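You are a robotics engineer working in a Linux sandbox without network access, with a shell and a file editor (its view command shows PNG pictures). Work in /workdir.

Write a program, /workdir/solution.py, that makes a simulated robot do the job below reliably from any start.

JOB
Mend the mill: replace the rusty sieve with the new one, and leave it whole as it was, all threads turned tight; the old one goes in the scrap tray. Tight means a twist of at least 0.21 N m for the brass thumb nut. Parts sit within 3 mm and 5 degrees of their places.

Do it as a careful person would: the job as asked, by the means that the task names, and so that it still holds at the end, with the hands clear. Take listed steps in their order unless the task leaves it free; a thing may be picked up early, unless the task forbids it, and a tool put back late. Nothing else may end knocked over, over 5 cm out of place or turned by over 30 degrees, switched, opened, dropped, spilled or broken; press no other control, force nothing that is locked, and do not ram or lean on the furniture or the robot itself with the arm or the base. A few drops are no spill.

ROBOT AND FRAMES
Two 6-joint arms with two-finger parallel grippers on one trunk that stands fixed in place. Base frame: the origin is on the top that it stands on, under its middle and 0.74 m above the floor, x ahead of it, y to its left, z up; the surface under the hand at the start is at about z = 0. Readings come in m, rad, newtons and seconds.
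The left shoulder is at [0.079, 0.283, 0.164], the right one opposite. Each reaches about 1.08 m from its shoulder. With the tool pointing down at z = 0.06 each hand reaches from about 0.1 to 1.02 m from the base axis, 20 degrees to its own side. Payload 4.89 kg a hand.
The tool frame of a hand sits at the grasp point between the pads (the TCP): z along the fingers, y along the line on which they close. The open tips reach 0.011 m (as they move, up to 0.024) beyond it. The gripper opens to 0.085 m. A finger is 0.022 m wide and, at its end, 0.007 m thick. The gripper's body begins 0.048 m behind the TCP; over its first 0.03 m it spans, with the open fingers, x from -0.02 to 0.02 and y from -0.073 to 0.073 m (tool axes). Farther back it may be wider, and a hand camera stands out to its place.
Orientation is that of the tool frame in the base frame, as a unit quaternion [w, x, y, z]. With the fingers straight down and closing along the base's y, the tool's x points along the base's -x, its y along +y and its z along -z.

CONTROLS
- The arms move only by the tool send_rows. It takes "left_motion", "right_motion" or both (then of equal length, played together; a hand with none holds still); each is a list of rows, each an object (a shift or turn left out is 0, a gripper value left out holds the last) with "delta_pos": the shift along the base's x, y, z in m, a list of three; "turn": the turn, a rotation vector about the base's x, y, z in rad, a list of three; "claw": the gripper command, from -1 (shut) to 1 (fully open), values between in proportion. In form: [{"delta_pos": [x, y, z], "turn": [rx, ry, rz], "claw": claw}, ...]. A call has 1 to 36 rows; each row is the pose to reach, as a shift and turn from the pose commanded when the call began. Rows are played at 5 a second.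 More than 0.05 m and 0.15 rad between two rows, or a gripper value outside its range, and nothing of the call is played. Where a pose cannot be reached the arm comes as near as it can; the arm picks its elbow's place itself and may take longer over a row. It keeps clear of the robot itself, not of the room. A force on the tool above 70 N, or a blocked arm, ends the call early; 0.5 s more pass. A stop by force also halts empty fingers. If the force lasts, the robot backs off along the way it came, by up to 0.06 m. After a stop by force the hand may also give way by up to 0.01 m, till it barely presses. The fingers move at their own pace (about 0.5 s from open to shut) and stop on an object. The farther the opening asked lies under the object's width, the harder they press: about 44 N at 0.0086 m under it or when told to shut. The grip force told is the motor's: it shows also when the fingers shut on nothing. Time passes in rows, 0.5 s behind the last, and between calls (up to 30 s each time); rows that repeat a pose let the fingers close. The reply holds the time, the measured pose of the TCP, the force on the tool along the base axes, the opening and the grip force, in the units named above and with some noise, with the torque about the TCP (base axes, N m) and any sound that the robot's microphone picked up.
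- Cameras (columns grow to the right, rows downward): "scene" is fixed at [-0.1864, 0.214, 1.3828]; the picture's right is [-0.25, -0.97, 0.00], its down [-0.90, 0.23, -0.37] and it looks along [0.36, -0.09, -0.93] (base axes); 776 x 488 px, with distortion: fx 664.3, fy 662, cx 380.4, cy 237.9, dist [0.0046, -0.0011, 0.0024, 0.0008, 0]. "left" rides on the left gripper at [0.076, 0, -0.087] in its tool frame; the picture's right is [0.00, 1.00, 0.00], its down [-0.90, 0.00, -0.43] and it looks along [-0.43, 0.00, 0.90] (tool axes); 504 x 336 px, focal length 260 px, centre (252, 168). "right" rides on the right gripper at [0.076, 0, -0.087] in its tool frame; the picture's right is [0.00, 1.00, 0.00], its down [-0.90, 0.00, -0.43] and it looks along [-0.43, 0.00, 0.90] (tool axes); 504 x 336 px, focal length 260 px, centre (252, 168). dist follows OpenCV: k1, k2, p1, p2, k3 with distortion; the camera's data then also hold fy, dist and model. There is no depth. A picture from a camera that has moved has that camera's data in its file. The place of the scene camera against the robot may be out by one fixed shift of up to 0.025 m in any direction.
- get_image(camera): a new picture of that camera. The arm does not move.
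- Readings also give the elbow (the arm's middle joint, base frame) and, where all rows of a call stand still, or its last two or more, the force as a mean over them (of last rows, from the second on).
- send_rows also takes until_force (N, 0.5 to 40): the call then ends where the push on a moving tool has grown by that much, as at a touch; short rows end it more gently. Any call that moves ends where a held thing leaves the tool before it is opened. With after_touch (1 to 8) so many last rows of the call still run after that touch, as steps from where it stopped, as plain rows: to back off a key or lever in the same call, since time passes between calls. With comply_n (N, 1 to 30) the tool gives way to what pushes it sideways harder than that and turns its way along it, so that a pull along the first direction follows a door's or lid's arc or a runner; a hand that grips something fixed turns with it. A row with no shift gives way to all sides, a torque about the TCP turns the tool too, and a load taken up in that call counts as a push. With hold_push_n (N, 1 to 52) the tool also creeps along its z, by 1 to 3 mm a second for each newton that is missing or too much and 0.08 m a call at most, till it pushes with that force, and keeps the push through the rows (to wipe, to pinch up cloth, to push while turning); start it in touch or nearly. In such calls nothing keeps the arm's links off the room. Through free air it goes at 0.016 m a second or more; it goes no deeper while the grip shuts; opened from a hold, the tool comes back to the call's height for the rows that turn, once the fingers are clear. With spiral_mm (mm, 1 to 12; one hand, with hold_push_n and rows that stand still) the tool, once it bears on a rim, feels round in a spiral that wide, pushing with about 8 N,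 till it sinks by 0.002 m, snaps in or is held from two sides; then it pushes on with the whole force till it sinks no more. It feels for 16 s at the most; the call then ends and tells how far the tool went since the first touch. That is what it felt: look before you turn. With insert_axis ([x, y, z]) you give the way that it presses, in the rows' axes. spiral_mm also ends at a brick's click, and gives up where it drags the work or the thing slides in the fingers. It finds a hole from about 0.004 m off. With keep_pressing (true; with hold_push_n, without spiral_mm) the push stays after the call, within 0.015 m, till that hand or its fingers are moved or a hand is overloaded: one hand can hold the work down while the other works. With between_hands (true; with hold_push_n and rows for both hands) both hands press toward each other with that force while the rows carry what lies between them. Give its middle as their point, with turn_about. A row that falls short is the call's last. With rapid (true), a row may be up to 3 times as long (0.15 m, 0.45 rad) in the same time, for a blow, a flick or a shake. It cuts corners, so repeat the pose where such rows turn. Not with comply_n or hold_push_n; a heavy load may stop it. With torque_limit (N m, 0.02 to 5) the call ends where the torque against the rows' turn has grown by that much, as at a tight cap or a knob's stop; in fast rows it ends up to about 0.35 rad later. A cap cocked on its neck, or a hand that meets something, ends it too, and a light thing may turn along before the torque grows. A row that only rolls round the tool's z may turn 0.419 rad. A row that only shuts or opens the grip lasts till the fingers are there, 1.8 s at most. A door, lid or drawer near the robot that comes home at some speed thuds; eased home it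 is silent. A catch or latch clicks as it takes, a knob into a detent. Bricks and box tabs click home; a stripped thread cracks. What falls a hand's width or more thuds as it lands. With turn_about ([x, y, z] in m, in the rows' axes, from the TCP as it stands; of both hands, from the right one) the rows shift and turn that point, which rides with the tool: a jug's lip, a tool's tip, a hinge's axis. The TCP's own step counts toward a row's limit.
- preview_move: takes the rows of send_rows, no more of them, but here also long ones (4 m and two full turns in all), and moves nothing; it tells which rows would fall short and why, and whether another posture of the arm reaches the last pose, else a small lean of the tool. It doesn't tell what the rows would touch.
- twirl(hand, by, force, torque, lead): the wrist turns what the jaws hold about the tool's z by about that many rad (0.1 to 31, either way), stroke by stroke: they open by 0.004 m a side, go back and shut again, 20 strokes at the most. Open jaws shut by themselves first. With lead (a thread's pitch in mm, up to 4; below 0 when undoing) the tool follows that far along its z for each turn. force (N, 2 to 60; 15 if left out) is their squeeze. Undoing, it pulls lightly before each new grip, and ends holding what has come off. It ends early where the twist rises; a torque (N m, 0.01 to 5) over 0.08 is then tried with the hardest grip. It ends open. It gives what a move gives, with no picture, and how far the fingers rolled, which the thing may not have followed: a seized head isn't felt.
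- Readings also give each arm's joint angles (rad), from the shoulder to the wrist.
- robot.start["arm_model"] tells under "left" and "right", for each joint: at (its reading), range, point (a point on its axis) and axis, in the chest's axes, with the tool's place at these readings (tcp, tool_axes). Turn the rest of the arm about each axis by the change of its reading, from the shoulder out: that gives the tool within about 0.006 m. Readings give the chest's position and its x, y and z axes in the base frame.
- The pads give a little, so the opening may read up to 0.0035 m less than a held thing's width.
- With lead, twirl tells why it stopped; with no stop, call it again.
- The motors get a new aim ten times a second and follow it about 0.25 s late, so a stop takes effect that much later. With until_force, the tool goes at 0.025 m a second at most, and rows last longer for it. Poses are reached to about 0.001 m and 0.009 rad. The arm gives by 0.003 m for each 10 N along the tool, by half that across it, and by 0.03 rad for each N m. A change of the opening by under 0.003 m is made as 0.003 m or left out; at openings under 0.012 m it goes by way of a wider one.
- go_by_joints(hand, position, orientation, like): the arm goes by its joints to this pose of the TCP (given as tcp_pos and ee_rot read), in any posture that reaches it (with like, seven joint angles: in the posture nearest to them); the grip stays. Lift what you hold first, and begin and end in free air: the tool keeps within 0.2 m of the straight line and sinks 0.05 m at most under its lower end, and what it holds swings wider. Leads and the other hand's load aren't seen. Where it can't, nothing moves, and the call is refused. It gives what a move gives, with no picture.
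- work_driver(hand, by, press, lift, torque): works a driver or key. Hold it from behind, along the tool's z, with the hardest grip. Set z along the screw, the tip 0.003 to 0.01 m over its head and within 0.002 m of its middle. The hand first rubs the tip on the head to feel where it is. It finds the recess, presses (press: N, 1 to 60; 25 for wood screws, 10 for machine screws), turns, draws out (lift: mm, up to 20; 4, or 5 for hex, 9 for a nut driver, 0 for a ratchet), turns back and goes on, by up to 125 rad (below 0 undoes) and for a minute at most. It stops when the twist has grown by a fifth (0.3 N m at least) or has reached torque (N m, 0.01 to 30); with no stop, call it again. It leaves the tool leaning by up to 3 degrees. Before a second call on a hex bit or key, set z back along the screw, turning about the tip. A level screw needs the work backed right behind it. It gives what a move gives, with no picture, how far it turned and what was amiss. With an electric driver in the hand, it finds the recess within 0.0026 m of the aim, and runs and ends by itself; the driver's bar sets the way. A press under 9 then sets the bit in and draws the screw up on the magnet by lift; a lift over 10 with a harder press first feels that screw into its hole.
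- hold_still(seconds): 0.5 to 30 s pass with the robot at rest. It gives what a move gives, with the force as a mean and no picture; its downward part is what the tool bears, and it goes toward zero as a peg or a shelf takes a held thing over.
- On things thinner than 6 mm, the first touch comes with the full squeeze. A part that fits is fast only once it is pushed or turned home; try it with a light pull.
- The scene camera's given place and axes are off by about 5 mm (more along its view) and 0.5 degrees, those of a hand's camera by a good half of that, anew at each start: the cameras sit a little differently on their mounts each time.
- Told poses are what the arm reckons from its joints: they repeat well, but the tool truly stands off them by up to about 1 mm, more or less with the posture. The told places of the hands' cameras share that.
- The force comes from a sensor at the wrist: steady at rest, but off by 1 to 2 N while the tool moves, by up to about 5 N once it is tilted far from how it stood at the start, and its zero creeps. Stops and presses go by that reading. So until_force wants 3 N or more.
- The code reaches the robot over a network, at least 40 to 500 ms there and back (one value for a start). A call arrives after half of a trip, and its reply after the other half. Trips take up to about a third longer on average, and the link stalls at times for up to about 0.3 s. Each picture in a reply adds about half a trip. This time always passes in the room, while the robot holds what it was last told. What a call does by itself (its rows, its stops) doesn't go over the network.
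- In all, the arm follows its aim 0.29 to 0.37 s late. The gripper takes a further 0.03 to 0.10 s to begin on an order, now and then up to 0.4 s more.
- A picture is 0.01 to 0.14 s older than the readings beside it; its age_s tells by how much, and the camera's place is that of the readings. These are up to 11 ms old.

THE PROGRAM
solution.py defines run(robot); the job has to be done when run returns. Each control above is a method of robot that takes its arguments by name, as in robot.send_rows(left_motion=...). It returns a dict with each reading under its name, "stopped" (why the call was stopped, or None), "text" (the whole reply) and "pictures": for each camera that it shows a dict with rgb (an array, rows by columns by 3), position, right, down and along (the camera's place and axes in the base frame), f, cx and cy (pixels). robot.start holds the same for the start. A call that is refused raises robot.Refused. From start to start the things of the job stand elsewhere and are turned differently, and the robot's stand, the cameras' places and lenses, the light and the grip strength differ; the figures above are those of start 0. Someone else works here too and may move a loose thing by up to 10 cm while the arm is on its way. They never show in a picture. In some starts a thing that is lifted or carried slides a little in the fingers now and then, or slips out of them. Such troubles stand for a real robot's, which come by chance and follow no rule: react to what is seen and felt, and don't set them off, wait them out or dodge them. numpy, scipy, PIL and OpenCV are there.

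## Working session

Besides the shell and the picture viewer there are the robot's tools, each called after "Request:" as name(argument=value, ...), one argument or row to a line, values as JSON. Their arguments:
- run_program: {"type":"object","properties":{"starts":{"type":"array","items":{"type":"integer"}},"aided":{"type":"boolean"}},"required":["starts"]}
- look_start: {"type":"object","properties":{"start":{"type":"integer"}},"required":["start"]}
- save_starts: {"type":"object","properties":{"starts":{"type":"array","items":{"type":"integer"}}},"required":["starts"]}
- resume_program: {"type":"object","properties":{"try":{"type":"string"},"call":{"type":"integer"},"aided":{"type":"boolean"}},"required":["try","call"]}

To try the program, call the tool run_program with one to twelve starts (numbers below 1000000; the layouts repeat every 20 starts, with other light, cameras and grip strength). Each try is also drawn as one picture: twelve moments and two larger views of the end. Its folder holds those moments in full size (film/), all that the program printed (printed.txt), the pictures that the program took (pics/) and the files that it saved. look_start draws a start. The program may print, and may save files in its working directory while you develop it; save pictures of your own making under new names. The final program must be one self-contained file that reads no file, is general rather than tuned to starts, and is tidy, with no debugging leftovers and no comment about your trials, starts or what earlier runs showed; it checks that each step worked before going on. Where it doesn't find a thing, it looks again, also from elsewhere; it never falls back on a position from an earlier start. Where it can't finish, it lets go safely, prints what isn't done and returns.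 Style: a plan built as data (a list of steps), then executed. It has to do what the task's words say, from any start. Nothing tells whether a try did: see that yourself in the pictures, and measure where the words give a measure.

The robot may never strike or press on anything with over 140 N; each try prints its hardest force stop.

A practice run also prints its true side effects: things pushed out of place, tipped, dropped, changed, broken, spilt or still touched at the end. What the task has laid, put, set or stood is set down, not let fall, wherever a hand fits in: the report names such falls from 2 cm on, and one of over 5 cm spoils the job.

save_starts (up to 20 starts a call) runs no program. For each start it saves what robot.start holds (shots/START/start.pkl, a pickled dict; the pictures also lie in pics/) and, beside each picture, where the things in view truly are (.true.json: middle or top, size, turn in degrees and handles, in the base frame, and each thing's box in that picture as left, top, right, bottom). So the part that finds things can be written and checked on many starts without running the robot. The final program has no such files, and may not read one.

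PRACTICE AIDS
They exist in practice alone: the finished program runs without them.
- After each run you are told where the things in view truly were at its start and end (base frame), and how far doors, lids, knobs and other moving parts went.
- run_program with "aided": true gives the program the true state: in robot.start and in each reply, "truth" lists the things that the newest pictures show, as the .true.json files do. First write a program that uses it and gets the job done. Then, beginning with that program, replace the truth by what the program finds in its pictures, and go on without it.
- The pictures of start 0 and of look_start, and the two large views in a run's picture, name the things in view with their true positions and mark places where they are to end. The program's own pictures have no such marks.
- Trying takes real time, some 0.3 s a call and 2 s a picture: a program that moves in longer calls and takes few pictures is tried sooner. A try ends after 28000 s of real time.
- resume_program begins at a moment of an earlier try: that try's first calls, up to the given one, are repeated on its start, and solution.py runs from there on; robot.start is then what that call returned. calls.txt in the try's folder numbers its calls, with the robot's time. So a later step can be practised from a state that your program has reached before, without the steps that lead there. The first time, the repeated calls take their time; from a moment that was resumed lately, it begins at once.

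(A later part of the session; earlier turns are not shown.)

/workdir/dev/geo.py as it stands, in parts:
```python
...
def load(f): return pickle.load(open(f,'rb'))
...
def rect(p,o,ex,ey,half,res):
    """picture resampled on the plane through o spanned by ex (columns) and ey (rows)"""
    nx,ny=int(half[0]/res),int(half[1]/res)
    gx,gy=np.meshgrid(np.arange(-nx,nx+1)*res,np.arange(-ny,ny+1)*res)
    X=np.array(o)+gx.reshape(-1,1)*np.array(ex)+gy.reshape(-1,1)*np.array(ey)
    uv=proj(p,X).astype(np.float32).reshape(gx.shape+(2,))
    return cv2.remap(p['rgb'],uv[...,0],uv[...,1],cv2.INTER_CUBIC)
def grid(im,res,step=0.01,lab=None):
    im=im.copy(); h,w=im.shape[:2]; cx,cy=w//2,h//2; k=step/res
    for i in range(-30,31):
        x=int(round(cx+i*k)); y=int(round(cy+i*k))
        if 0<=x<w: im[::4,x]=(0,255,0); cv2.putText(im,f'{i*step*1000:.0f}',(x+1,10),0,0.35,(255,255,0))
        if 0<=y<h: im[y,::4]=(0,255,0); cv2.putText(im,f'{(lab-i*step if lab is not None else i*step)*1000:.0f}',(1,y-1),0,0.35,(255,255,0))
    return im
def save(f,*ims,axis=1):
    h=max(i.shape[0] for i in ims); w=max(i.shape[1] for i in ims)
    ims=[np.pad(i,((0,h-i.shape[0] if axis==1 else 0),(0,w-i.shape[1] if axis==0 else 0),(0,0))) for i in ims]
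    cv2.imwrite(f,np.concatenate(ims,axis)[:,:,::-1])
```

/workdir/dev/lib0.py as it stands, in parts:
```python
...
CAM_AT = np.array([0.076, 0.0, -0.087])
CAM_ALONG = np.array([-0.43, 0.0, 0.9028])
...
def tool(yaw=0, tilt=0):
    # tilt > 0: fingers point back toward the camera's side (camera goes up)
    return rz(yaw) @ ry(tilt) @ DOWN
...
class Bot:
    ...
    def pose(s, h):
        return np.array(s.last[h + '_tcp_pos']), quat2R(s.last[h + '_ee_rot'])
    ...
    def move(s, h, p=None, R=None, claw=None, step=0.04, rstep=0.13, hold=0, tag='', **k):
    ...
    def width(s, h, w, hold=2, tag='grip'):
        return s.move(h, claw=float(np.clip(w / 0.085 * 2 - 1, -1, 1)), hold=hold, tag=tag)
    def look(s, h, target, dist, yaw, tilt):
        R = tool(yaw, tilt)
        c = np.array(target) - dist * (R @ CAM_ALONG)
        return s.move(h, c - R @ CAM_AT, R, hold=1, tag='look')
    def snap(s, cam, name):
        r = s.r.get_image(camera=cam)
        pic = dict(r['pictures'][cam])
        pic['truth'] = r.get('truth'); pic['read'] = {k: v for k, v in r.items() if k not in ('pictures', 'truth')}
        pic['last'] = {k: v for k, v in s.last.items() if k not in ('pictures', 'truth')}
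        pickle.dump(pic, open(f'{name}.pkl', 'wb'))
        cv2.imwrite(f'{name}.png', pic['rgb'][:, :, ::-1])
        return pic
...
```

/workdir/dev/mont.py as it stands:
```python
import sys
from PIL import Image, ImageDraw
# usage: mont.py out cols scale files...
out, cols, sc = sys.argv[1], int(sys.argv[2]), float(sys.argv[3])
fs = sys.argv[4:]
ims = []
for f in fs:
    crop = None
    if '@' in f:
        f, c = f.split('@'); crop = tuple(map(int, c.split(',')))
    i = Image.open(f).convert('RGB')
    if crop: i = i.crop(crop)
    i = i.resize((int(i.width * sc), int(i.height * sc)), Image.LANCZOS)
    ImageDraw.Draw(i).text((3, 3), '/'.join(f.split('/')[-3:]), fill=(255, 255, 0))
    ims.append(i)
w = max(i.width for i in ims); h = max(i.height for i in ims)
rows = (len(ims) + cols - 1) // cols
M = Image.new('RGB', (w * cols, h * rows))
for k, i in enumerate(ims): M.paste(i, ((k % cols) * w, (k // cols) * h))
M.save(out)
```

```bash
cd /workdir && sed -n 104,150p runs/013_start13/log.txt | cut -c1-230; echo; sed -n 106,118p runs/013_start10/log.txt | cut -c1-230; sed -n 130,138p runs/013_start10/log.txt | cut -c1-230; echo;  sed -n 106,118p runs/013_start11/log.txt | cut -c1-230
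```

```text
[222.3]  err=[-0.5 -0.1  0.3] left p=[0.2425 0.0252 0.2203] yaw=-0.1 F=[-0.1, -0.3, -1.4] M=[0.09, 0.1, -0.05] w=0.0387 g=0.0 
[224.2]  err=[-0.5 -0.2  0.8] left p=[0.1966 0.2119 0.2208] yaw=-22.6 F=[0.1, -0.5, -1.1] M=[0.12, 0.1, -0.06] w=0.0387 g=0.1 
[226.2]  err=[-0.1  0.   0.9] left p=[0.197  0.2121 0.0879] yaw=-22.7 F=[-0.4, -0.3, -1.0] M=[0.12, 0.03, -0.07] w=0.0387 g=0.1 
[229.2]  err=[-0.  -0.1  0.4] left p=[0.1971 0.212  0.0424] yaw=-22.7 F=[-0.2, -0.1, -0.9] M=[0.06, 0.06, -0.03] w=0.0387 g=0.2 
[230.7] grip err=[-0.  -0.1  0.5] left p=[0.1971 0.212  0.0425] yaw=-22.7 F=[0.1, -0.3, -0.1] M=[0.13, 0.11, -0.03] w=0.0184 g=28.5 
[238.1]  err=[-0.1 -0.1  0.4] left p=[0.197  0.212  0.1964] yaw=-22.7 F=[0.0, -0.5, -2.3] M=[0.14, 0.12, -0.05] w=0.0184 g=27.9 
   TRUE lift_new new sieve [0.19, 0.215, 0.178] -90.0 0
[240.7]  err=[ 0.3 -0.6 -0.3] left p=[0.2427 0.0217 0.1957] yaw=-22.7 F=[-0.4, 0.1, -2.0] M=[0.05, 0.03, -0.04] w=0.0184 g=27.7 
   TRUE carried_new new sieve [0.237, 0.024, 0.174] -90.0 1
[242.0]  err=[ 0.2 -0.3  0.1] left p=[0.2426 0.022  0.1921] yaw=-22.7 F=[0.2, -0.4, -1.6] M=[0.09, 0.07, -0.04] w=0.0184 g=27.2 
[243.2] trim err=[ 0.2 -0.3  0.2] left p=[0.2426 0.022  0.1922] yaw=-22.7 F=[0.0, -0.5, -1.6] M=[0.1, 0.05, -0.04] w=0.0184 g=27.9 
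[244.3] trim err=[-0.1  0.7  0. ] left p=[0.2423 0.023  0.192 ] yaw=-22.7 F=[0.0, -0.5, -1.5] M=[0.09, 0.07, -0.03] w=0.0184 g=28.5 
   TRUE aim_new new sieve [0.236, 0.026, 0.171] -90.0 1
[248.6] SEAT 0.078 err=[-0.9  0.8 59.1] left p=[0.2415 0.0231 0.1331] yaw=-22.7 F=[0.2, -0.5, -2.1] M=[0.12, 0.13, -0.03] w=0.0184 g=27.8 stopped in row 17 (left hand): the force on the tool changed by as much as was asked; the 
[259.3] SPIRAL left p=[0.2396 0.0224 0.0873] yaw=-22.7 F=[-3.8, -0.2, 0.4] M=[0.07, 0.11, -0.06] w=0.0184 g=27.6 stopped in row 5 (left hand): it sank and bears again, or is held from two sides; the comm
['the left tool went since the first touch: [-0.002, -0.0005, -0.0002]', 'stopped in row 5 (left hand): it sank and bears again, or is held from two sides; the commanded pose is now the measured one']
[260.4] SEAT 0.078 err=[ 0.   0.  13.3] left p=[0.2396 0.0224 0.0873] yaw=-22.6 F=[0.3, -0.5, -0.4] M=[0.14, 0.18, -0.05] w=0.0184 g=27.8 stopped in row 2 (left hand): the force on the tool changed by as much as was asked; the c
[265.9] SPIRAL left p=[0.239  0.0252 0.087 ] yaw=-22.6 F=[0.2, -1.0, -0.7] M=[0.19, 0.09, -0.09] w=0.0184 g=28.4 stopped in row 5 (left hand): it sank and bears again, or is held from two sides; the comm
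['the left tool went since the first touch: [-0.0009, 0.003, -0.0002]', 'stopped in row 5 (left hand): it sank and bears again, or is held from two sides; the commanded pose is now the measured one']
[267.1] SEAT 0.078 err=[ 0.   0.  12.9] left p=[0.239  0.0252 0.0869] yaw=-22.6 F=[0.5, -1.2, -0.4] M=[0.25, 0.15, -0.08] w=0.0184 g=27.4 stopped in row 2 (left hand): the force on the tool changed by as much as was asked; the c
[284.4] SPIRAL left p=[0.2352 0.0227 0.084 ] yaw=-20.9 F=[-0.3, 0.7, 3.0] M=[0.15, 0.15, -0.11] w=0.0184 g=28.0 
['the left tool went since the first touch: [-0.0038, -0.0025, -0.0029]']
[285.4] SEAT 0.078 err=[ 0.  -0.1 10. ] left p=[0.2352 0.0226 0.084 ] yaw=-20.9 F=[-0.3, -0.7, 0.6] M=[0.18, 0.0, -0.09] w=0.0184 g=27.9 stopped in row 2 (left hand): the force on the tool changed by as much as was asked; the c
[293.9] SPIRAL left p=[0.2355 0.0247 0.0825] yaw=-18.7 F=[0.8, -2.0, -1.1] M=[0.14, 0.18, -0.08] w=0.0184 g=27.7 stopped in row 5 (left hand): it sank and bears again, or is held from two sides; the comm
['the left tool went since the first touch: [0.0001, 0.0023, -0.0015]', 'stopped in row 5 (left hand): it sank and bears again, or is held from two sides; the commanded pose is now the measured one']
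   TRUE seat_new vegetable mill bowl [0.254, 0.05, 0.085] -92.0 0
   TRUE seat_new new sieve [0.228, 0.028, 0.06] -87.0 0
[295.3] grip err=[-0.3  0.4 -0.1] left p=[0.2352 0.0251 0.0824] yaw=-18.7 F=[0.4, -0.6, -1.6] M=[0.15, 0.18, -0.05] w=0.0381 g=0.1 
[297.6]  err=[-0.4  0.5  0.2] left p=[0.2351 0.0252 0.2202] yaw=-18.7 F=[-0.2, -0.7, -1.6] M=[0.15, 0.13, -0.08] w=0.0381 g=0.0 
[298.8]  err=[-0.4  0.6  0.5] left p=[0.2351 0.0253 0.2505] yaw=-18.7 F=[0.5, -0.6, -1.4] M=[0.14, 0.19, -0.04] w=0.0381 g=0.2 
[301.9]  err=[-0.3  0.6  0.5] left p=[0.4197 0.4206 0.3605] yaw=0.1 F=[0.0, -1.0, 0.0] M=[0.15, 0.02, -0.01] w=0.0381 g=0.0 
[305.4]  err=[-0.3  0.4  0.2] right p=[ 0.3754 -0.2226  0.2202] yaw=91.3 F=[-0.4, 0.4, 0.7] M=[-0.08, -0.05, 0.0] w=0.0381 g=0.0 
[307.0]  err=[-0.9  0.1  0.4] right p=[ 0.3748 -0.2229  0.1414] yaw=91.3 F=[-0.1, 0.4, 0.8] M=[-0.08, -0.02, 0.01] w=0.0381 g=0.0 
[310.0]  err=[-0.5  0.5  0.6] right p=[ 0.3752 -0.2225  0.0966] yaw=91.3 F=[0.1, 0.3, 0.7] M=[-0.09, 0.02, 0.0] w=0.0381 g=0.0 
[311.7] grip err=[-0.6  0.5  0.6] right p=[ 0.3751 -0.2225  0.0966] yaw=91.3 F=[-0.1, 0.5, 0.7] M=[-0.12, 0.02, 0.0] w=0.02 g=30.4 
[319.1]  err=[-0.5  0.1  0.3] right p=[ 0.3752 -0.2229  0.2503] yaw=91.3 F=[-0.3, 0.2, -1.2] M=[0.0, -0.04, -0.01] w=0.02 g=30.4 
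   TRUE lift_mil mill crank [0.375, -0.24, 0.226] -89.0 0
[322.2]  err=[-0.8  0.9  0.4] right p=[0.2291 0.0285 0.2504] yaw=91.3 F=[-0.1, -0.2, -0.8] M=[0.01, -0.02, -0.02] w=0.02 g=30.7 
   TRUE carried_mil mill crank [0.229, 0.011, 0.226] -89.0 0
[323.6]  err=[-0.5  0.7  0.7] right p=[0.2294 0.0283 0.2487] yaw=91.3 F=[-0.1, -0.1, -0.4] M=[0.0, -0.02, -0.01] w=0.02 g=30.8 
[324.8] trim err=[-0.5 -0.4  0.1] right p=[0.2294 0.0272 0.2481] yaw=91.3 F=[-0.2, 0.0, -0.2] M=[-0.02, -0.02, 0.0] w=0.02 g=30.5 
[325.9] trim err=[ 0.5 -0.1  0.4] right p=[0.2304 0.0275 0.2484] yaw=91.3 F=[-0.1, 0.5, -0.6] M=[-0.08, -0.02, 0.01] w=0.02 g=30.4 
   TRUE aim_mil mill crank [0.231, 0.01, 0.224] -89.0 0
[328.5] SEAT 0.138 err=[ 0.2  0.2 89. ] right p=[0.2301 0.0278 0.223 ] yaw=91.3 F=[-0.6, 0.6, -1.7] M=[-0.08, -0.08, -0.01] w=0.02 g=30.4 stopped in row 9 (right hand): the force on the tool changed by as much as was asked; the 
[341.2] SPIRAL right p=[0.2303 0.0277 0.1427] yaw=91.3 F=[-0.2, 0.4, -0.7] M=[-0.1, 0.0, 0.0] w=0.02 g=30.6 
[]
[342.5] SEAT 0.138 err=[-0.3 -0.1  4.5] right p=[0.23   0.0276 0.1385] yaw=91.3 F=[-0.6, 0.0, 0.8] M=[-0.05, -0.05, 0.0] w=0.02 g=30.2 stopped in row 3 (right hand): the force on the tool changed by as much as was asked; the 

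[245.6]  err=[-0.2 -0.1 -0.6] left p=[0.246  0.1742 0.1954] yaw=-20.6 F=[-0.9, 1.6, -0.7] M=[-0.18, -0.05, 0.07] w=0.0182 g=30.8 
   TRUE lift_new new sieve [0.239, 0.177, 0.177] -88.0 0
[248.3]  err=[ 0.2 -0.4 -0.1] left p=[ 0.2997 -0.0136  0.1959] yaw=-20.5 F=[-1.1, 1.6, -0.6] M=[-0.18, -0.06, 0.1] w=0.0182 g=31.2 
   TRUE carried_new new sieve [0.293, -0.011, 0.178] -88.0 0
[249.9]  err=[ 0.1 -0.2 -0.4] left p=[ 0.2996 -0.0134  0.1916] yaw=-20.6 F=[-0.8, 1.2, -0.5] M=[-0.13, -0.06, 0.07] w=0.0182 g=30.7 
   TRUE aim_new new sieve [0.293, -0.011, 0.174] -88.0 0
[252.5] SEAT 0.078 err=[-0.5  0.1 94.9] left p=[ 0.299  -0.0131  0.1689] yaw=-20.5 F=[-1.4, 0.6, -0.5] M=[-0.11, -0.06, 0.06] w=0.0182 g=31.1 stopped in row 8 (left hand): the force on the tool changed by as much as was asked; the
[261.9] SPIRAL left p=[ 0.2995 -0.0141  0.1086] yaw=-20.6 F=[-1.1, 1.2, 0.3] M=[-0.15, -0.13, 0.08] w=0.0182 g=31.1 
['the left tool went since the first touch: [0.0, -0.0004, -0.0544]']
[264.7] SEAT 0.078 err=[-0.6  0.3  4. ] left p=[ 0.2989 -0.0138  0.078 ] yaw=-20.7 F=[-0.6, 0.8, 2.1] M=[-0.07, -0.05, 0.08] w=0.0182 g=31.2 stopped in row 9 (left hand): the force on the tool changed by as much as was asked; the 
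   TRUE seat_new new sieve [0.292, -0.011, 0.06] -88.0 0
[266.2] grip err=[ 0.   0.  -0.1] left p=[ 0.2989 -0.0138  0.0779] yaw=-20.7 F=[-0.8, 0.9, 1.0] M=[-0.11, -0.09, 0.08] w=0.038 g=0.1 
[269.0]  err=[-0.2  0.3 -0.4] left p=[ 0.2987 -0.0135  0.2196] yaw=-20.7 F=[-0.9, 1.1, 0.1] M=[-0.11, -0.07, 0.05] w=0.038 g=0.0 
[297.0] trim err=[-0.4  0.2  0.2] right p=[ 0.2926 -0.0111  0.2482] yaw=-87.1 F=[0.3, -0.3, -0.8] M=[0.07, 0.03, -0.01] w=0.0201 g=35.3 
[298.2] trim err=[ 0.3 -0.4 -0.2] right p=[ 0.2933 -0.0117  0.2478] yaw=-87.1 F=[0.4, -0.5, -0.5] M=[0.1, 0.05, 0.01] w=0.0201 g=35.6 
   TRUE aim_mil mill crank [0.294, -0.029, 0.223] -87.0 0
[304.3] SEAT 0.138 err=[-0.2 -0.2 23.5] right p=[ 0.2928 -0.0115  0.1575] yaw=-87.1 F=[-0.5, 0.7, -1.4] M=[0.11, 0.12, 0.0] w=0.0201 g=35.7 stopped in row 25 (right hand): the force on the tool changed by as much as was asked; the
[324.8] SPIRAL right p=[ 0.2934 -0.0099  0.1375] yaw=-87.1 F=[1.3, 0.7, 1.8] M=[0.2, 0.06, 0.02] w=0.0201 g=35.2 
['the right tool went since the first touch: [0.0003, 0.0015, -0.0012]']
[325.9] SEAT 0.138 err=[0.1 0.  3.5] right p=[ 0.2935 -0.0099  0.1375] yaw=-87.1 F=[1.1, -0.9, 1.6] M=[0.26, 0.07, 0.02] w=0.0201 g=35.2 stopped in row 1 (right hand): the force on the tool changed by as much as was asked; the 
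   TRUE seat_mil vegetable mill bowl [0.316, 0.015, 0.085] -88.0 0
   TRUE seat_mil mill crank [0.294, -0.027, 0.114] -88.0 0

[274.4]  err=[-0.3  0.4 -0.5] left p=[0.2479 0.2116 0.1955] yaw=-21.6 F=[0.6, 0.7, -1.5] M=[-0.1, 0.13, 0.05] w=0.0184 g=29.6 
   TRUE lift_new new sieve [0.241, 0.214, 0.178] -89.0 0
[277.5]  err=[-0.1  0.  -0.4] left p=[0.2933 0.0225 0.1956] yaw=-21.6 F=[-0.1, 1.0, -0.6] M=[-0.17, 0.02, 0.06] w=0.0184 g=29.3 
   TRUE carried_new new sieve [0.286, 0.025, 0.178] -89.0 0
[279.5]  err=[-0.1  0.   0.5] left p=[0.2933 0.0225 0.1925] yaw=-21.6 F=[0.4, 1.1, -0.9] M=[-0.16, 0.08, 0.08] w=0.0184 g=29.3 
   TRUE aim_new new sieve [0.286, 0.025, 0.175] -89.0 0
[282.9] SEAT 0.078 err=[-0.2  0.6 89.3] left p=[0.2932 0.0231 0.1633] yaw=-21.6 F=[0.5, 0.7, -0.7] M=[-0.12, 0.09, 0.06] w=0.0184 g=29.3 stopped in row 10 (left hand): the force on the tool changed by as much as was asked; the 
[295.8] SPIRAL left p=[0.2933 0.0227 0.0831] yaw=-21.6 F=[0.8, 1.0, -0.6] M=[-0.16, 0.09, 0.09] w=0.0184 g=29.1 
[]
[297.4] SEAT 0.078 err=[0.2 0.1 4. ] left p=[0.2935 0.0228 0.078 ] yaw=-21.6 F=[0.3, 0.8, 1.6] M=[-0.13, 0.16, 0.03] w=0.0184 g=28.9 stopped in row 3 (left hand): the force on the tool changed by as much as was asked; the c
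   TRUE seat_new new sieve [0.286, 0.025, 0.06] -89.0 0
[299.8] grip err=[-0.1  0.   0. ] left p=[0.2934 0.0228 0.078 ] yaw=-21.6 F=[0.2, 0.5, 0.5] M=[-0.11, 0.01, 0.04] w=0.038 g=0.1 
[302.5]  err=[-0.2  0.4  0. ] left p=[0.2933 0.0232 0.22  ] yaw=-21.6 F=[0.8, 0.9, -0.3] M=[-0.14, 0.15, 0.07] w=0.038 g=0.0 
```

```bash
cd /workdir && python3 dev/mont.py v/m1.png 4 0.75 runs/01[23]_start*/01_overview_r.png && python3 dev/mont.py v/m2.png 4 0.75 runs/01[23]_start*/07_calib_l.png
```

```text
(no output)
```

View /workdir/v/m1.png

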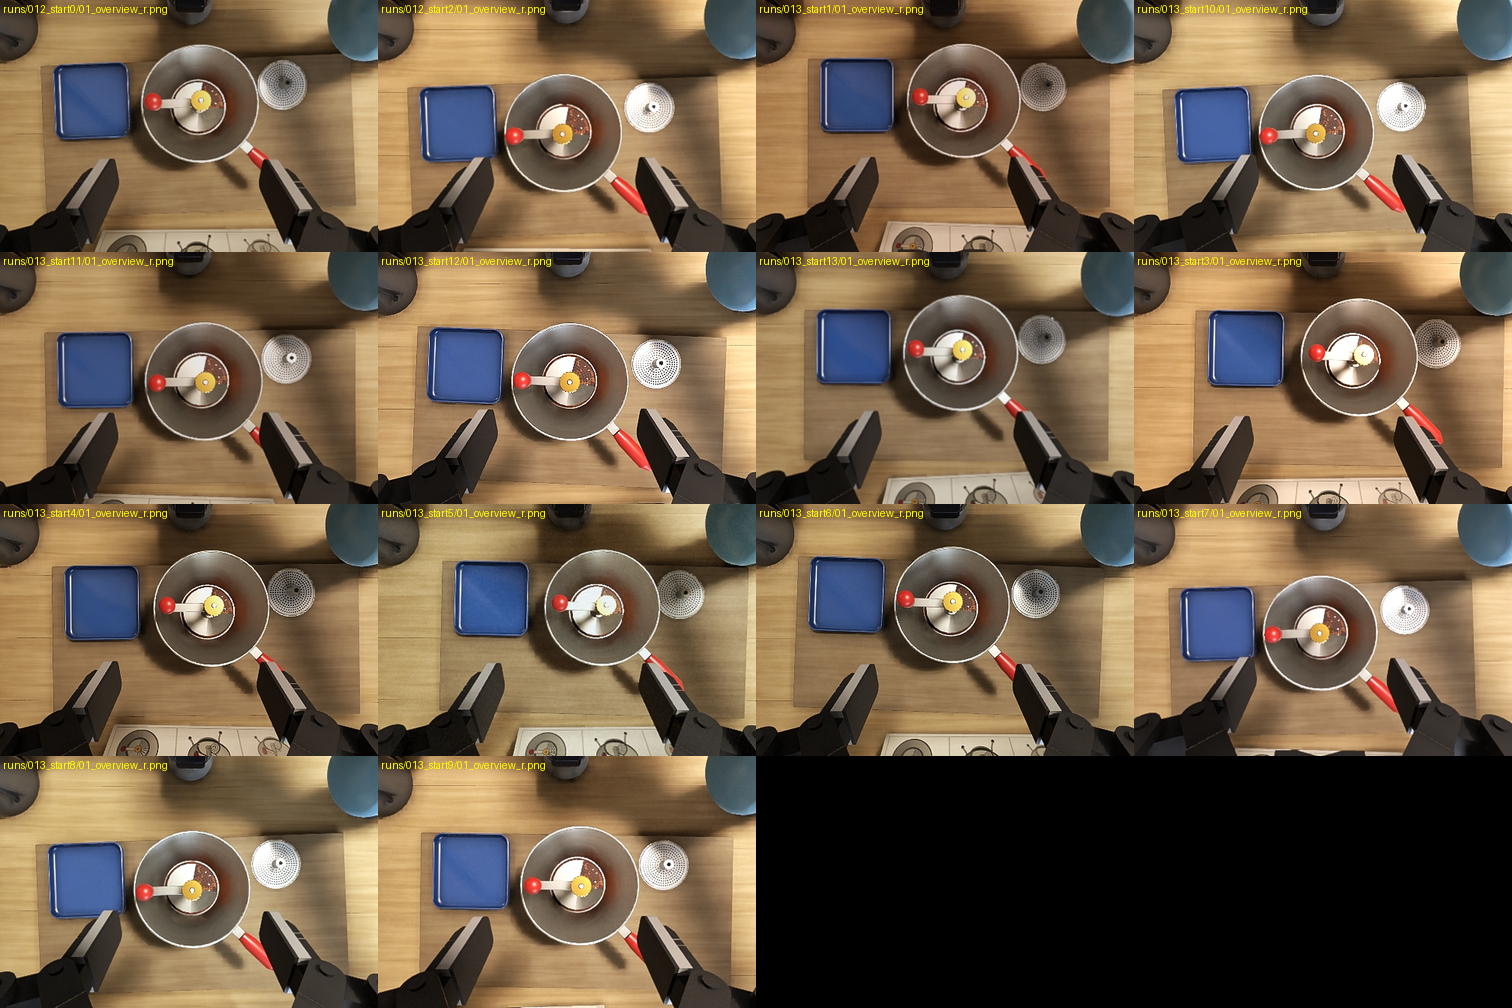

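View /workdir/v/m2.png

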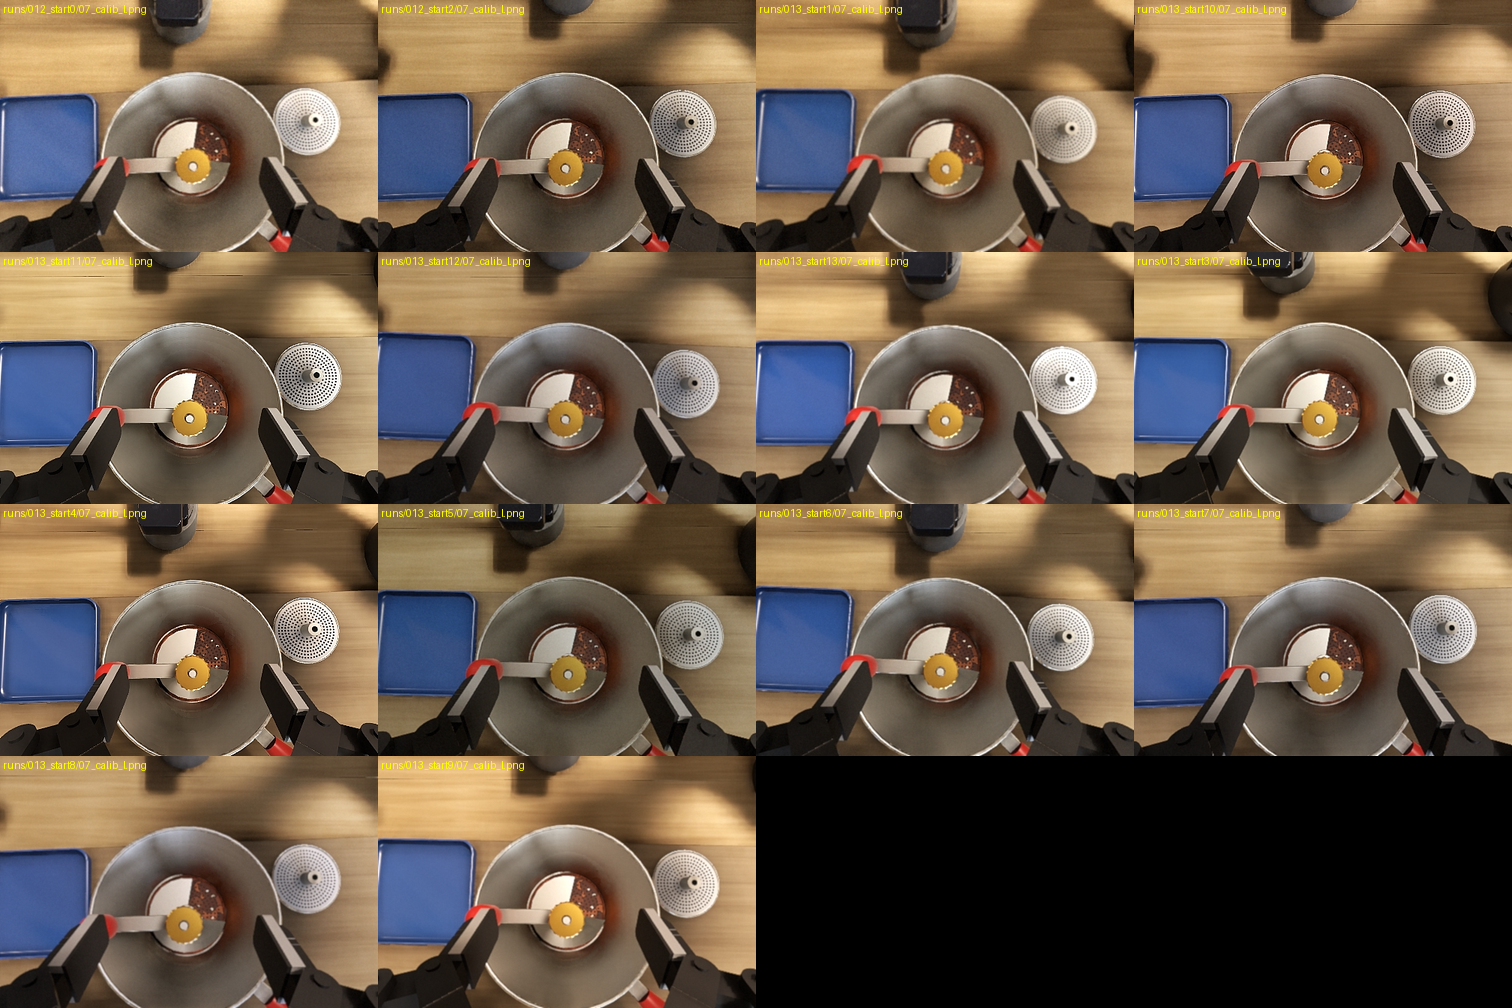

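```bash
cd /workdir
cat > dev/e20.py <<'E'
def run(robot):
    b=Bot(robot)
    b.move('right',[0.36,-0.12,0.33],tool(0),hold=1)
    # left camera looks along -y, level
    b.move('left',[0.42,0.35,0.42],tool(90),hold=1)
    b.look('left',[0.36,-0.12,0.44],0.40,90,115.5-0); b.snap('left','side_85')
    b.width('right',0.04); b.snap('left','side_40')
    b.move('right',None,tool(90),hold=1); b.snap('left','front_40')
    b.width('right',0.085); b.snap('left','front_85')
    b.width('right',0.02); b.snap('left','front_20')
    b.move('right',None,tool(-90),hold=1); b.snap('left','back_20')
    b.move('right',[0.36,-0.12,0.33],tool(0,60),hold=1); b.snap('left','tilt60')
    b.move('right',[0.36,-0.12,0.33],tool(0,-60),hold=1); b.snap('left','tiltm60')
    b.snap('scene','scene')
E
cat dev/lib0.py dev/e20.py > solution.py
```

```text
(no output)
```

Request:
run_program(
  starts=[2],
  aided=true,
)

```text
start 2: the program ran to its end; ended at 35 s after 19 calls; force stops 0; side effects: none; picture: runs/014_start2/film.png
truly, at the start (base frame, m): vegetable mill bowl middle [0.317, 0.02, 0.085], turned -88.0 degrees; new sieve middle [0.242, 0.183, 0.024], turned -88.0 degrees; mill crank middle [0.294, -0.022, 0.114], turned -88.0 degrees; brass thumb nut middle [0.294, -0.005, 0.146], turned -88.0 degrees; rusty sieve middle [0.294, -0.005, 0.06], turned -88.0 degrees; scrap top [0.277, -0.231, 0.016], turned -88.0 degrees; leaflet middle [0.655, -0.02, 0.133], turned -90.0 degrees; mill board middle [0.354, -0.003, 0.006], turned -88.0 degrees; cheese mill middle [0.885, -0.338, 0.245], turned 90.0 degrees
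truly, at the end (base frame, m): vegetable mill bowl middle [0.317, 0.02, 0.085], turned -88.0 degrees; new sieve middle [0.242, 0.183, 0.024], turned -88.0 degrees; mill crank middle [0.294, -0.022, 0.114], turned -88.0 degrees; brass thumb nut middle [0.294, -0.005, 0.146], turned -88.0 degrees; rusty sieve middle [0.294, -0.005, 0.06], turned -88.0 degrees; scrap tray middle [0.277, -0.231, 0.021], turned -88.0 degrees; mill board middle [0.354, -0.003, 0.006], turned -88.0 degrees; leaflet middle [0.655, -0.02, 0.133], turned -90.0 degrees
```

```bash
cd /workdir && cat > /tmp/h.py <<'E'
import sys; sys.path.insert(0,'dev')
from geo import *
from scipy.spatial.transform import Rotation as Rot
ims=[]
for n,ax in (('side_40',0),('front_85',1),('front_40',1),('front_20',1)):
    p=load(f'runs/014_start2/{n}.pkl'); L=p['last']; q=L['right_ee_rot']; R=Rot.from_quat([q[1],q[2],q[3],q[0]]).as_matrix(); t=np.array(L['right_tcp_pos'])
    im=rect(p,t-0.10*R[:,2],R[:,ax],R[:,2],(0.12,0.15),0.0006)
    im=np.clip((im/255.)**0.55*255,0,255).astype(np.uint8)
    ims.append(grid(im,0.0006,0.02,lab=0.10))
save('v/m1.png',*ims)
E
python3 /tmp/h.py; python3 dev/mont.py v/m2.png 3 1 runs/014_start2/{side_40,back_20,tilt60,tiltm60,front_85}.png
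```

```text
(no output)
```

View /workdir/v/m1.png

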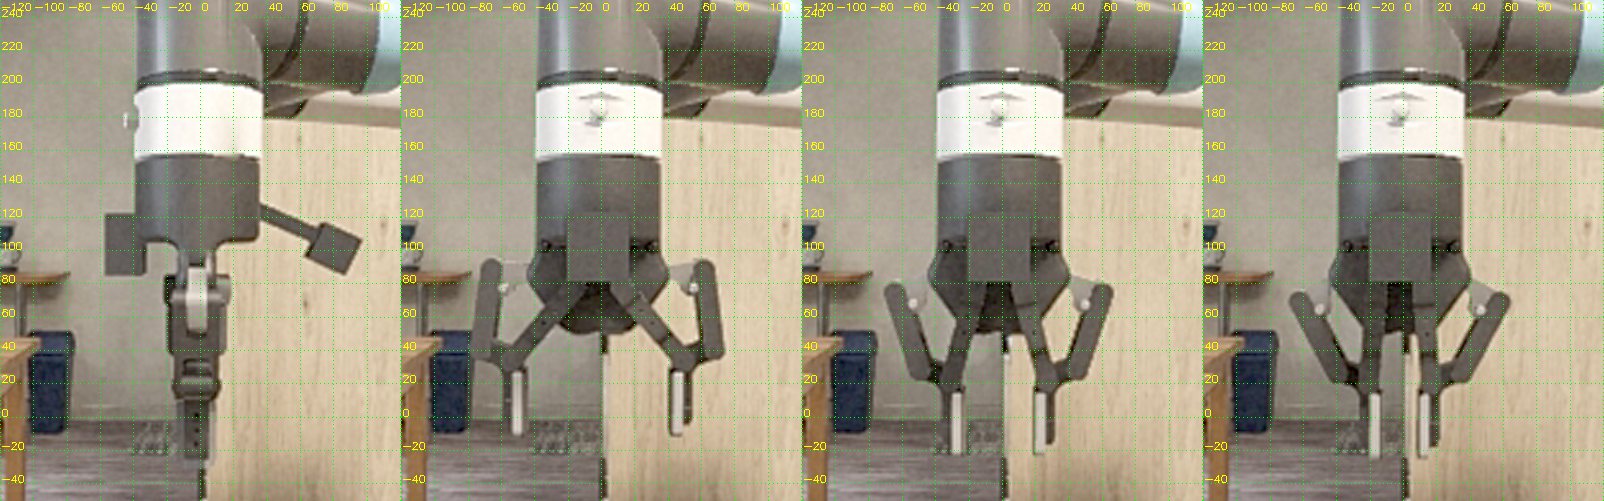

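View /workdir/v/m2.png

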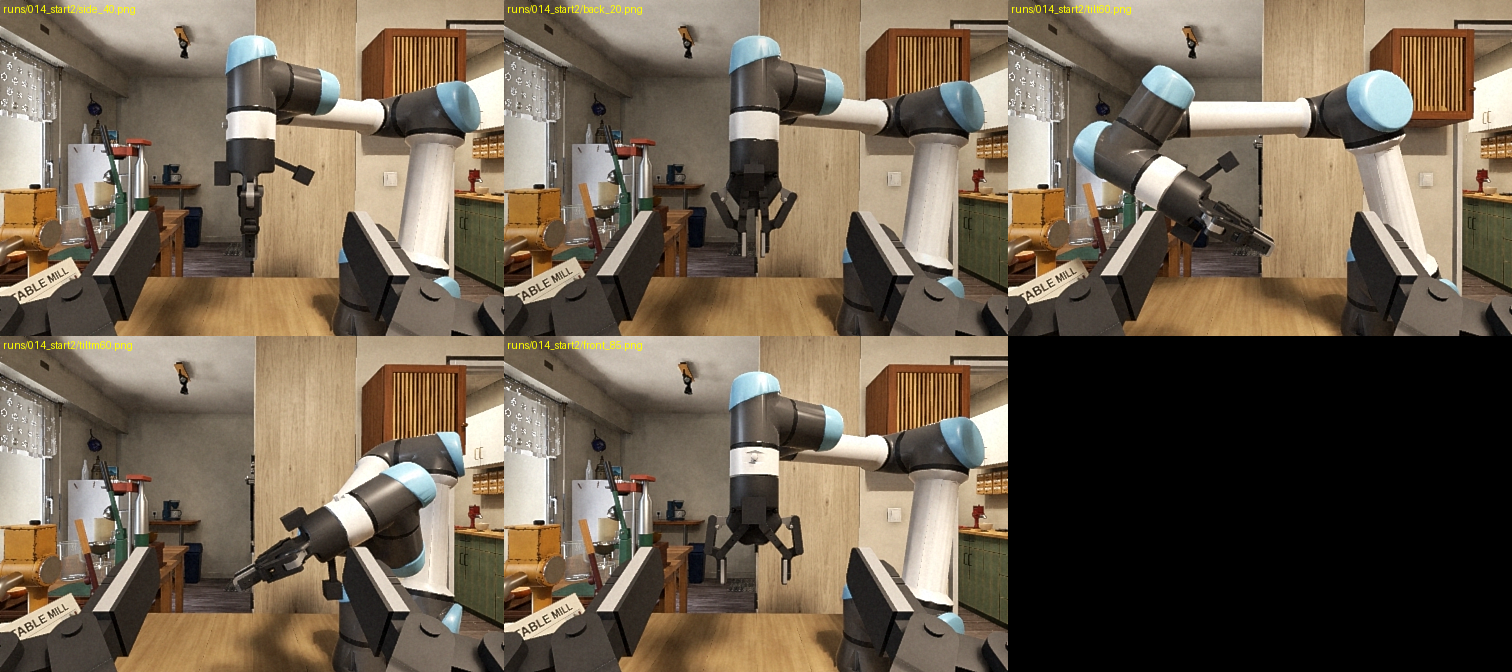

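```bash
cd /workdir
ls runs/00[2-5]_start2/*.pkl | xargs -n1 basename | tr '\n' ' '; ls runs/00[2-9]_start2/*.pkl runs/01[01]_start2/*.pkl | wc -l; ls v
```

```text
leafA.pkl leafB.pkl m-90low.pkl m0.pkl m90.pkl m90low.pkl other.pkl s0.pkl s_top.pkl sc1.pkl sc2.pkl sc3.pkl top.pkl grip.pkl lifted.pkl pre.pkl tw0.pkl tw1.pkl tw2.pkl tw3.pkl crank_above.pkl crank_grip.pkl crank_l1.pkl crank_l2.pkl crank_pre.pkl crank_side1.pkl crank_side2.pkl crank_side3.pkl crank_side4.pkl nut_above.pkl nut_held.pkl nut_set.pkl sc.pkl sv_above.pkl sv_grip.pkl sv_l1.pkl sv_l2.pkl sv_mid.pkl sv_post.pkl sv_touch.pkl l1.pkl l2.pkl l3.pkl l4.pkl l5.pkl l6.pkl l7.pkl l8.pkl 70
a.png
b.png
m1.png
m2.png
mills.png
scenes0.png
scenes12.png
scenes16.png
scenes4.png
scenes8.png
```

```bash
cd /workdir && python3 dev/mont.py v/m1.png 3 1 runs/002_start2/{m-90low,m0,m90low,other}.png $(ls runs/00*_start2/crank_side[1-4].png | head -4) $(ls runs/00*/nut_set.png | head -1)
```

```text
(no output)
```

View /workdir/v/m1.png

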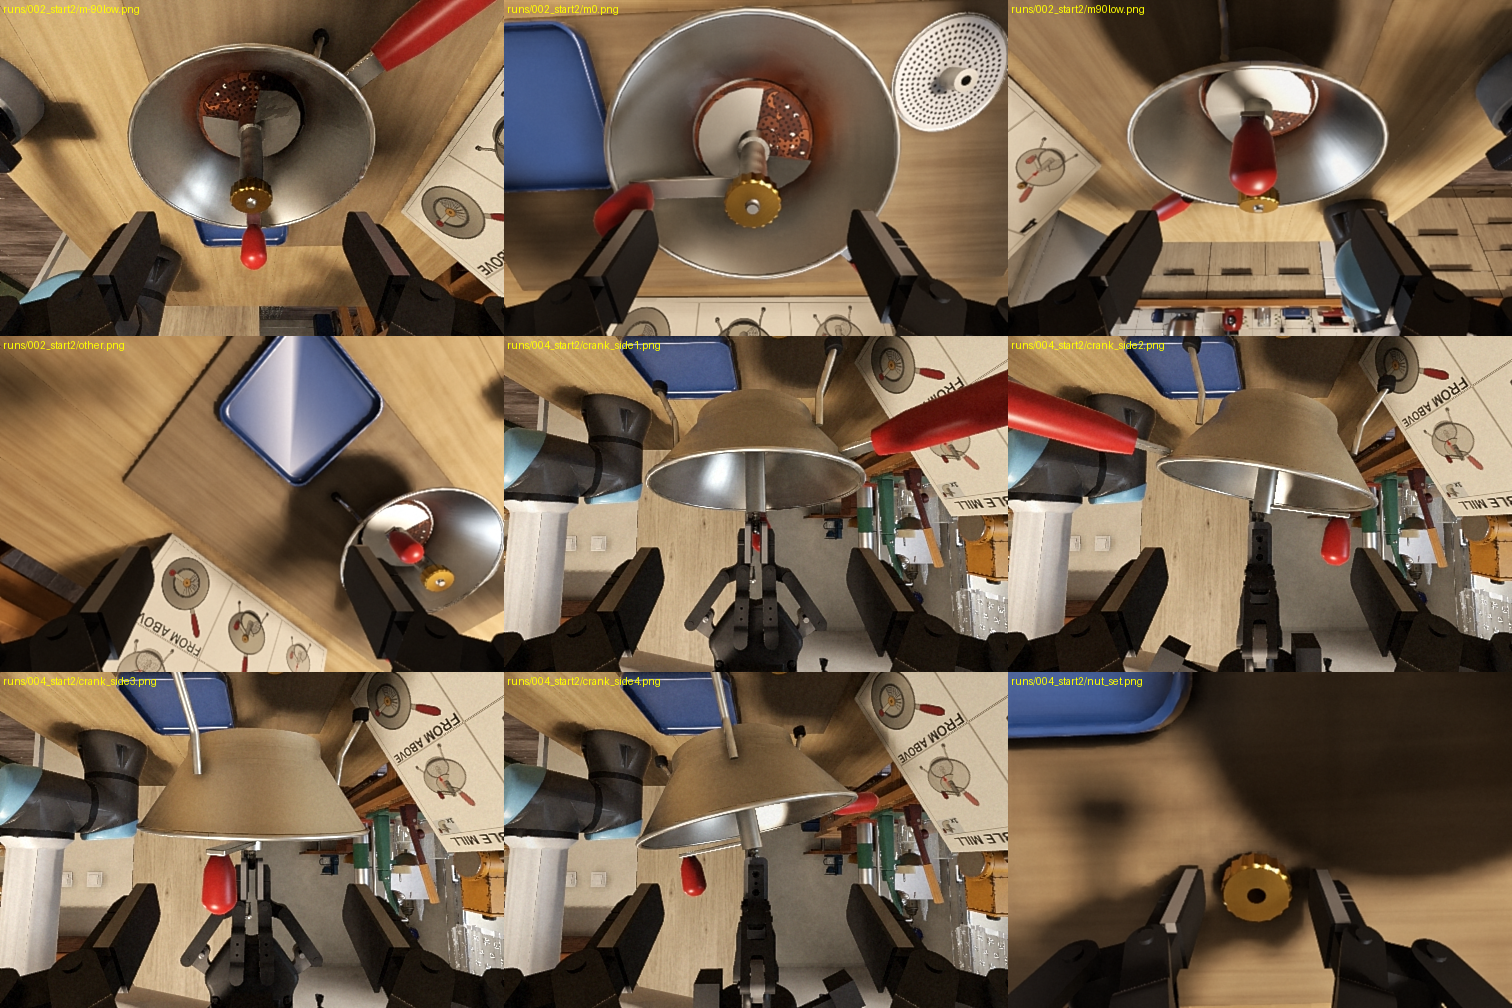

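```bash
cd /workdir && awk '$0 ~ /26[0-9]\./' runs/013_start1/calls.txt | head -12 | cut -c1-160; head -3 runs/013_start1/calls.txt | cut -c1-200
cat > dev/e21.py <<'E'
def run(robot):
    b=Bot(robot); b.width('right',0.085)
    C=[0.3753,-0.2149,0.06]; N=[0.385,-0.076,0.02]; M=[0.2354,0.0343,0.07]
    def v(h,t,d,yaw,tilt,name):
        p,R=b.cmd[h]; b.move(h,[p[0],p[1],0.3]); Rn=tool(yaw,tilt); c=np.array(t)-d*(Rn@CAM_ALONG); q=c-Rn@CAM_AT
        b.move(h,[q[0],q[1],0.3],Rn); b.move(h,q,hold=1,step=0.02,until_force=6); b.snap(h,name)
    v('right',C,0.24,90,-55,'cr_a')
    v('right',C,0.24,45,-45,'cr_b')
    v('right',C,0.24,135,-45,'cr_c')
    v('right',C,0.26,0,25.5,'cr_top')
    v('right',C,0.24,0,-20,'cr_d')
    v('right',C,0.24,180,-20,'cr_e')
    v('right',N,0.17,150,-45,'nut_a')
    b.move('right',[0.42,-0.3,0.36]); b.move('right',[0.42,-0.42,0.36],tool())
    v('left',M,0.33,-90,-55,'mill_a')
    v('left',M,0.33,-135,-50,'mill_b')
    v('left',[0.19,0.224,0.02],0.19,-100,-45,'sv_a')
E
cat dev/lib0.py dev/e21.py > solution.py
```

```text
118 260.4 s send_rows
119 260.9 s get_image
120 262.4 s send_rows
121 265.3 s send_rows
122 269.0 s send_rows
123 269.4 s get_image
1 1.9 s send_rows
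2 4.4 s send_rows
3 4.8 s get_image
```

Request:
resume_program(
  try="013_start1",
  call=121,
  aided=true,
)

```text
start 1: the program ran to its end; ended at 399 s after 43 calls; force stops 0; side effects: none; picture: runs/015_start1/film.png
truly, at the start (base frame, m): vegetable mill bowl middle [0.259, 0.058, 0.085], turned -90.0 degrees; new sieve middle [0.19, 0.224, 0.024], turned -90.0 degrees; mill crank middle [0.235, 0.017, 0.114], turned -90.0 degrees; brass thumb nut middle [0.235, 0.034, 0.146], turned -90.0 degrees; rusty sieve middle [0.235, 0.034, 0.06], turned -90.0 degrees; scrap top [0.21, -0.191, 0.016], turned -90.0 degrees; leaflet middle [0.601, 0.077, 0.133], turned -92.0 degrees; cheese mill middle [0.835, -0.288, 0.245], turned 90.0 degrees
truly, at the end (base frame, m): vegetable mill bowl middle [0.259, 0.058, 0.085], turned -90.0 degrees; mill crank middle [0.375, -0.232, 0.072], turned -90.0 degrees; brass thumb nut middle [0.385, -0.076, 0.021], turned 21.0 degrees; rusty sieve middle [0.21, -0.192, 0.028], turned -90.0 degrees; mill board middle [0.295, 0.034, 0.006], turned -90.0 degrees; citrus press lever middle [0.823, -0.63, 0.451], turned to 0.0 degrees (shut 0.0, open 79.0); nutcracker lever middle [0.807, -0.465, 0.286], turned to 0.0 degrees (shut 0.0, open 77.0)
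truly, parts that move: nutcracker lever turns from 0 (shut) to 77 (open) degrees: 0 at the start, 0 to 0 on the way, 0 at the end; citrus press lever turns from 0 (shut) to 79 (open) degrees: 0 at the start, 0 to 0 on the way, 0 at the end; cheese mill presser slides from 0 (shut) to 38 (open) mm: -0 at the start, -0 to -0 on the way, -0 at the end; cheese mill lid turns from 0 (shut) to 100 (open) degrees: -0 at the start, -0 to -0 on the way, -0 at the end
```

```bash
cd /workdir && cat > /tmp/h.py <<'E'
import sys; sys.path.insert(0,'dev')
from geo import *
def side(n,o,half,res,st=0.01):
    p=load(f'runs/015_start1/{n}.pkl'); d=np.array(o)-p['position']; d[2]=0; d/=np.linalg.norm(d)
    if n=='cr_d': d=np.array([1.,0,0])
    ex=np.cross(d,[0,0,1.]); im=rect(p,o,ex,[0,0,-1.],half,res)
    im=np.clip((im/255.)**0.7*255,0,255).astype(np.uint8)
    return grid(im,res,st,lab=o[2])
C=[0.3753,-0.2149,0.07]
save('v/m1.png',*[side(n,C,(0.075,0.08),0.0003) for n in ('cr_a','cr_b','cr_c')])
p=load('runs/015_start1/cr_top.pkl'); top=grid(rect(p,[0.3753,-0.2149,0.03],[1,0,0],[0,-1,0],(0.07,0.1),0.0004),0.0004)
save('v/m2.png',side('nut_a',[0.3854,-0.0763,0.02],(0.03,0.03),0.00015,0.005),side('mill_a',[0.2354,0.0343,0.08],(0.14,0.1),0.0004),top)
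E
python3 /tmp/h.py; python3 dev/mont.py v/m3.png 3 1 runs/015_start1/{cr_a,cr_d,cr_e,nut_a,mill_b,sv_a}.png
```

```text
(no output)
```

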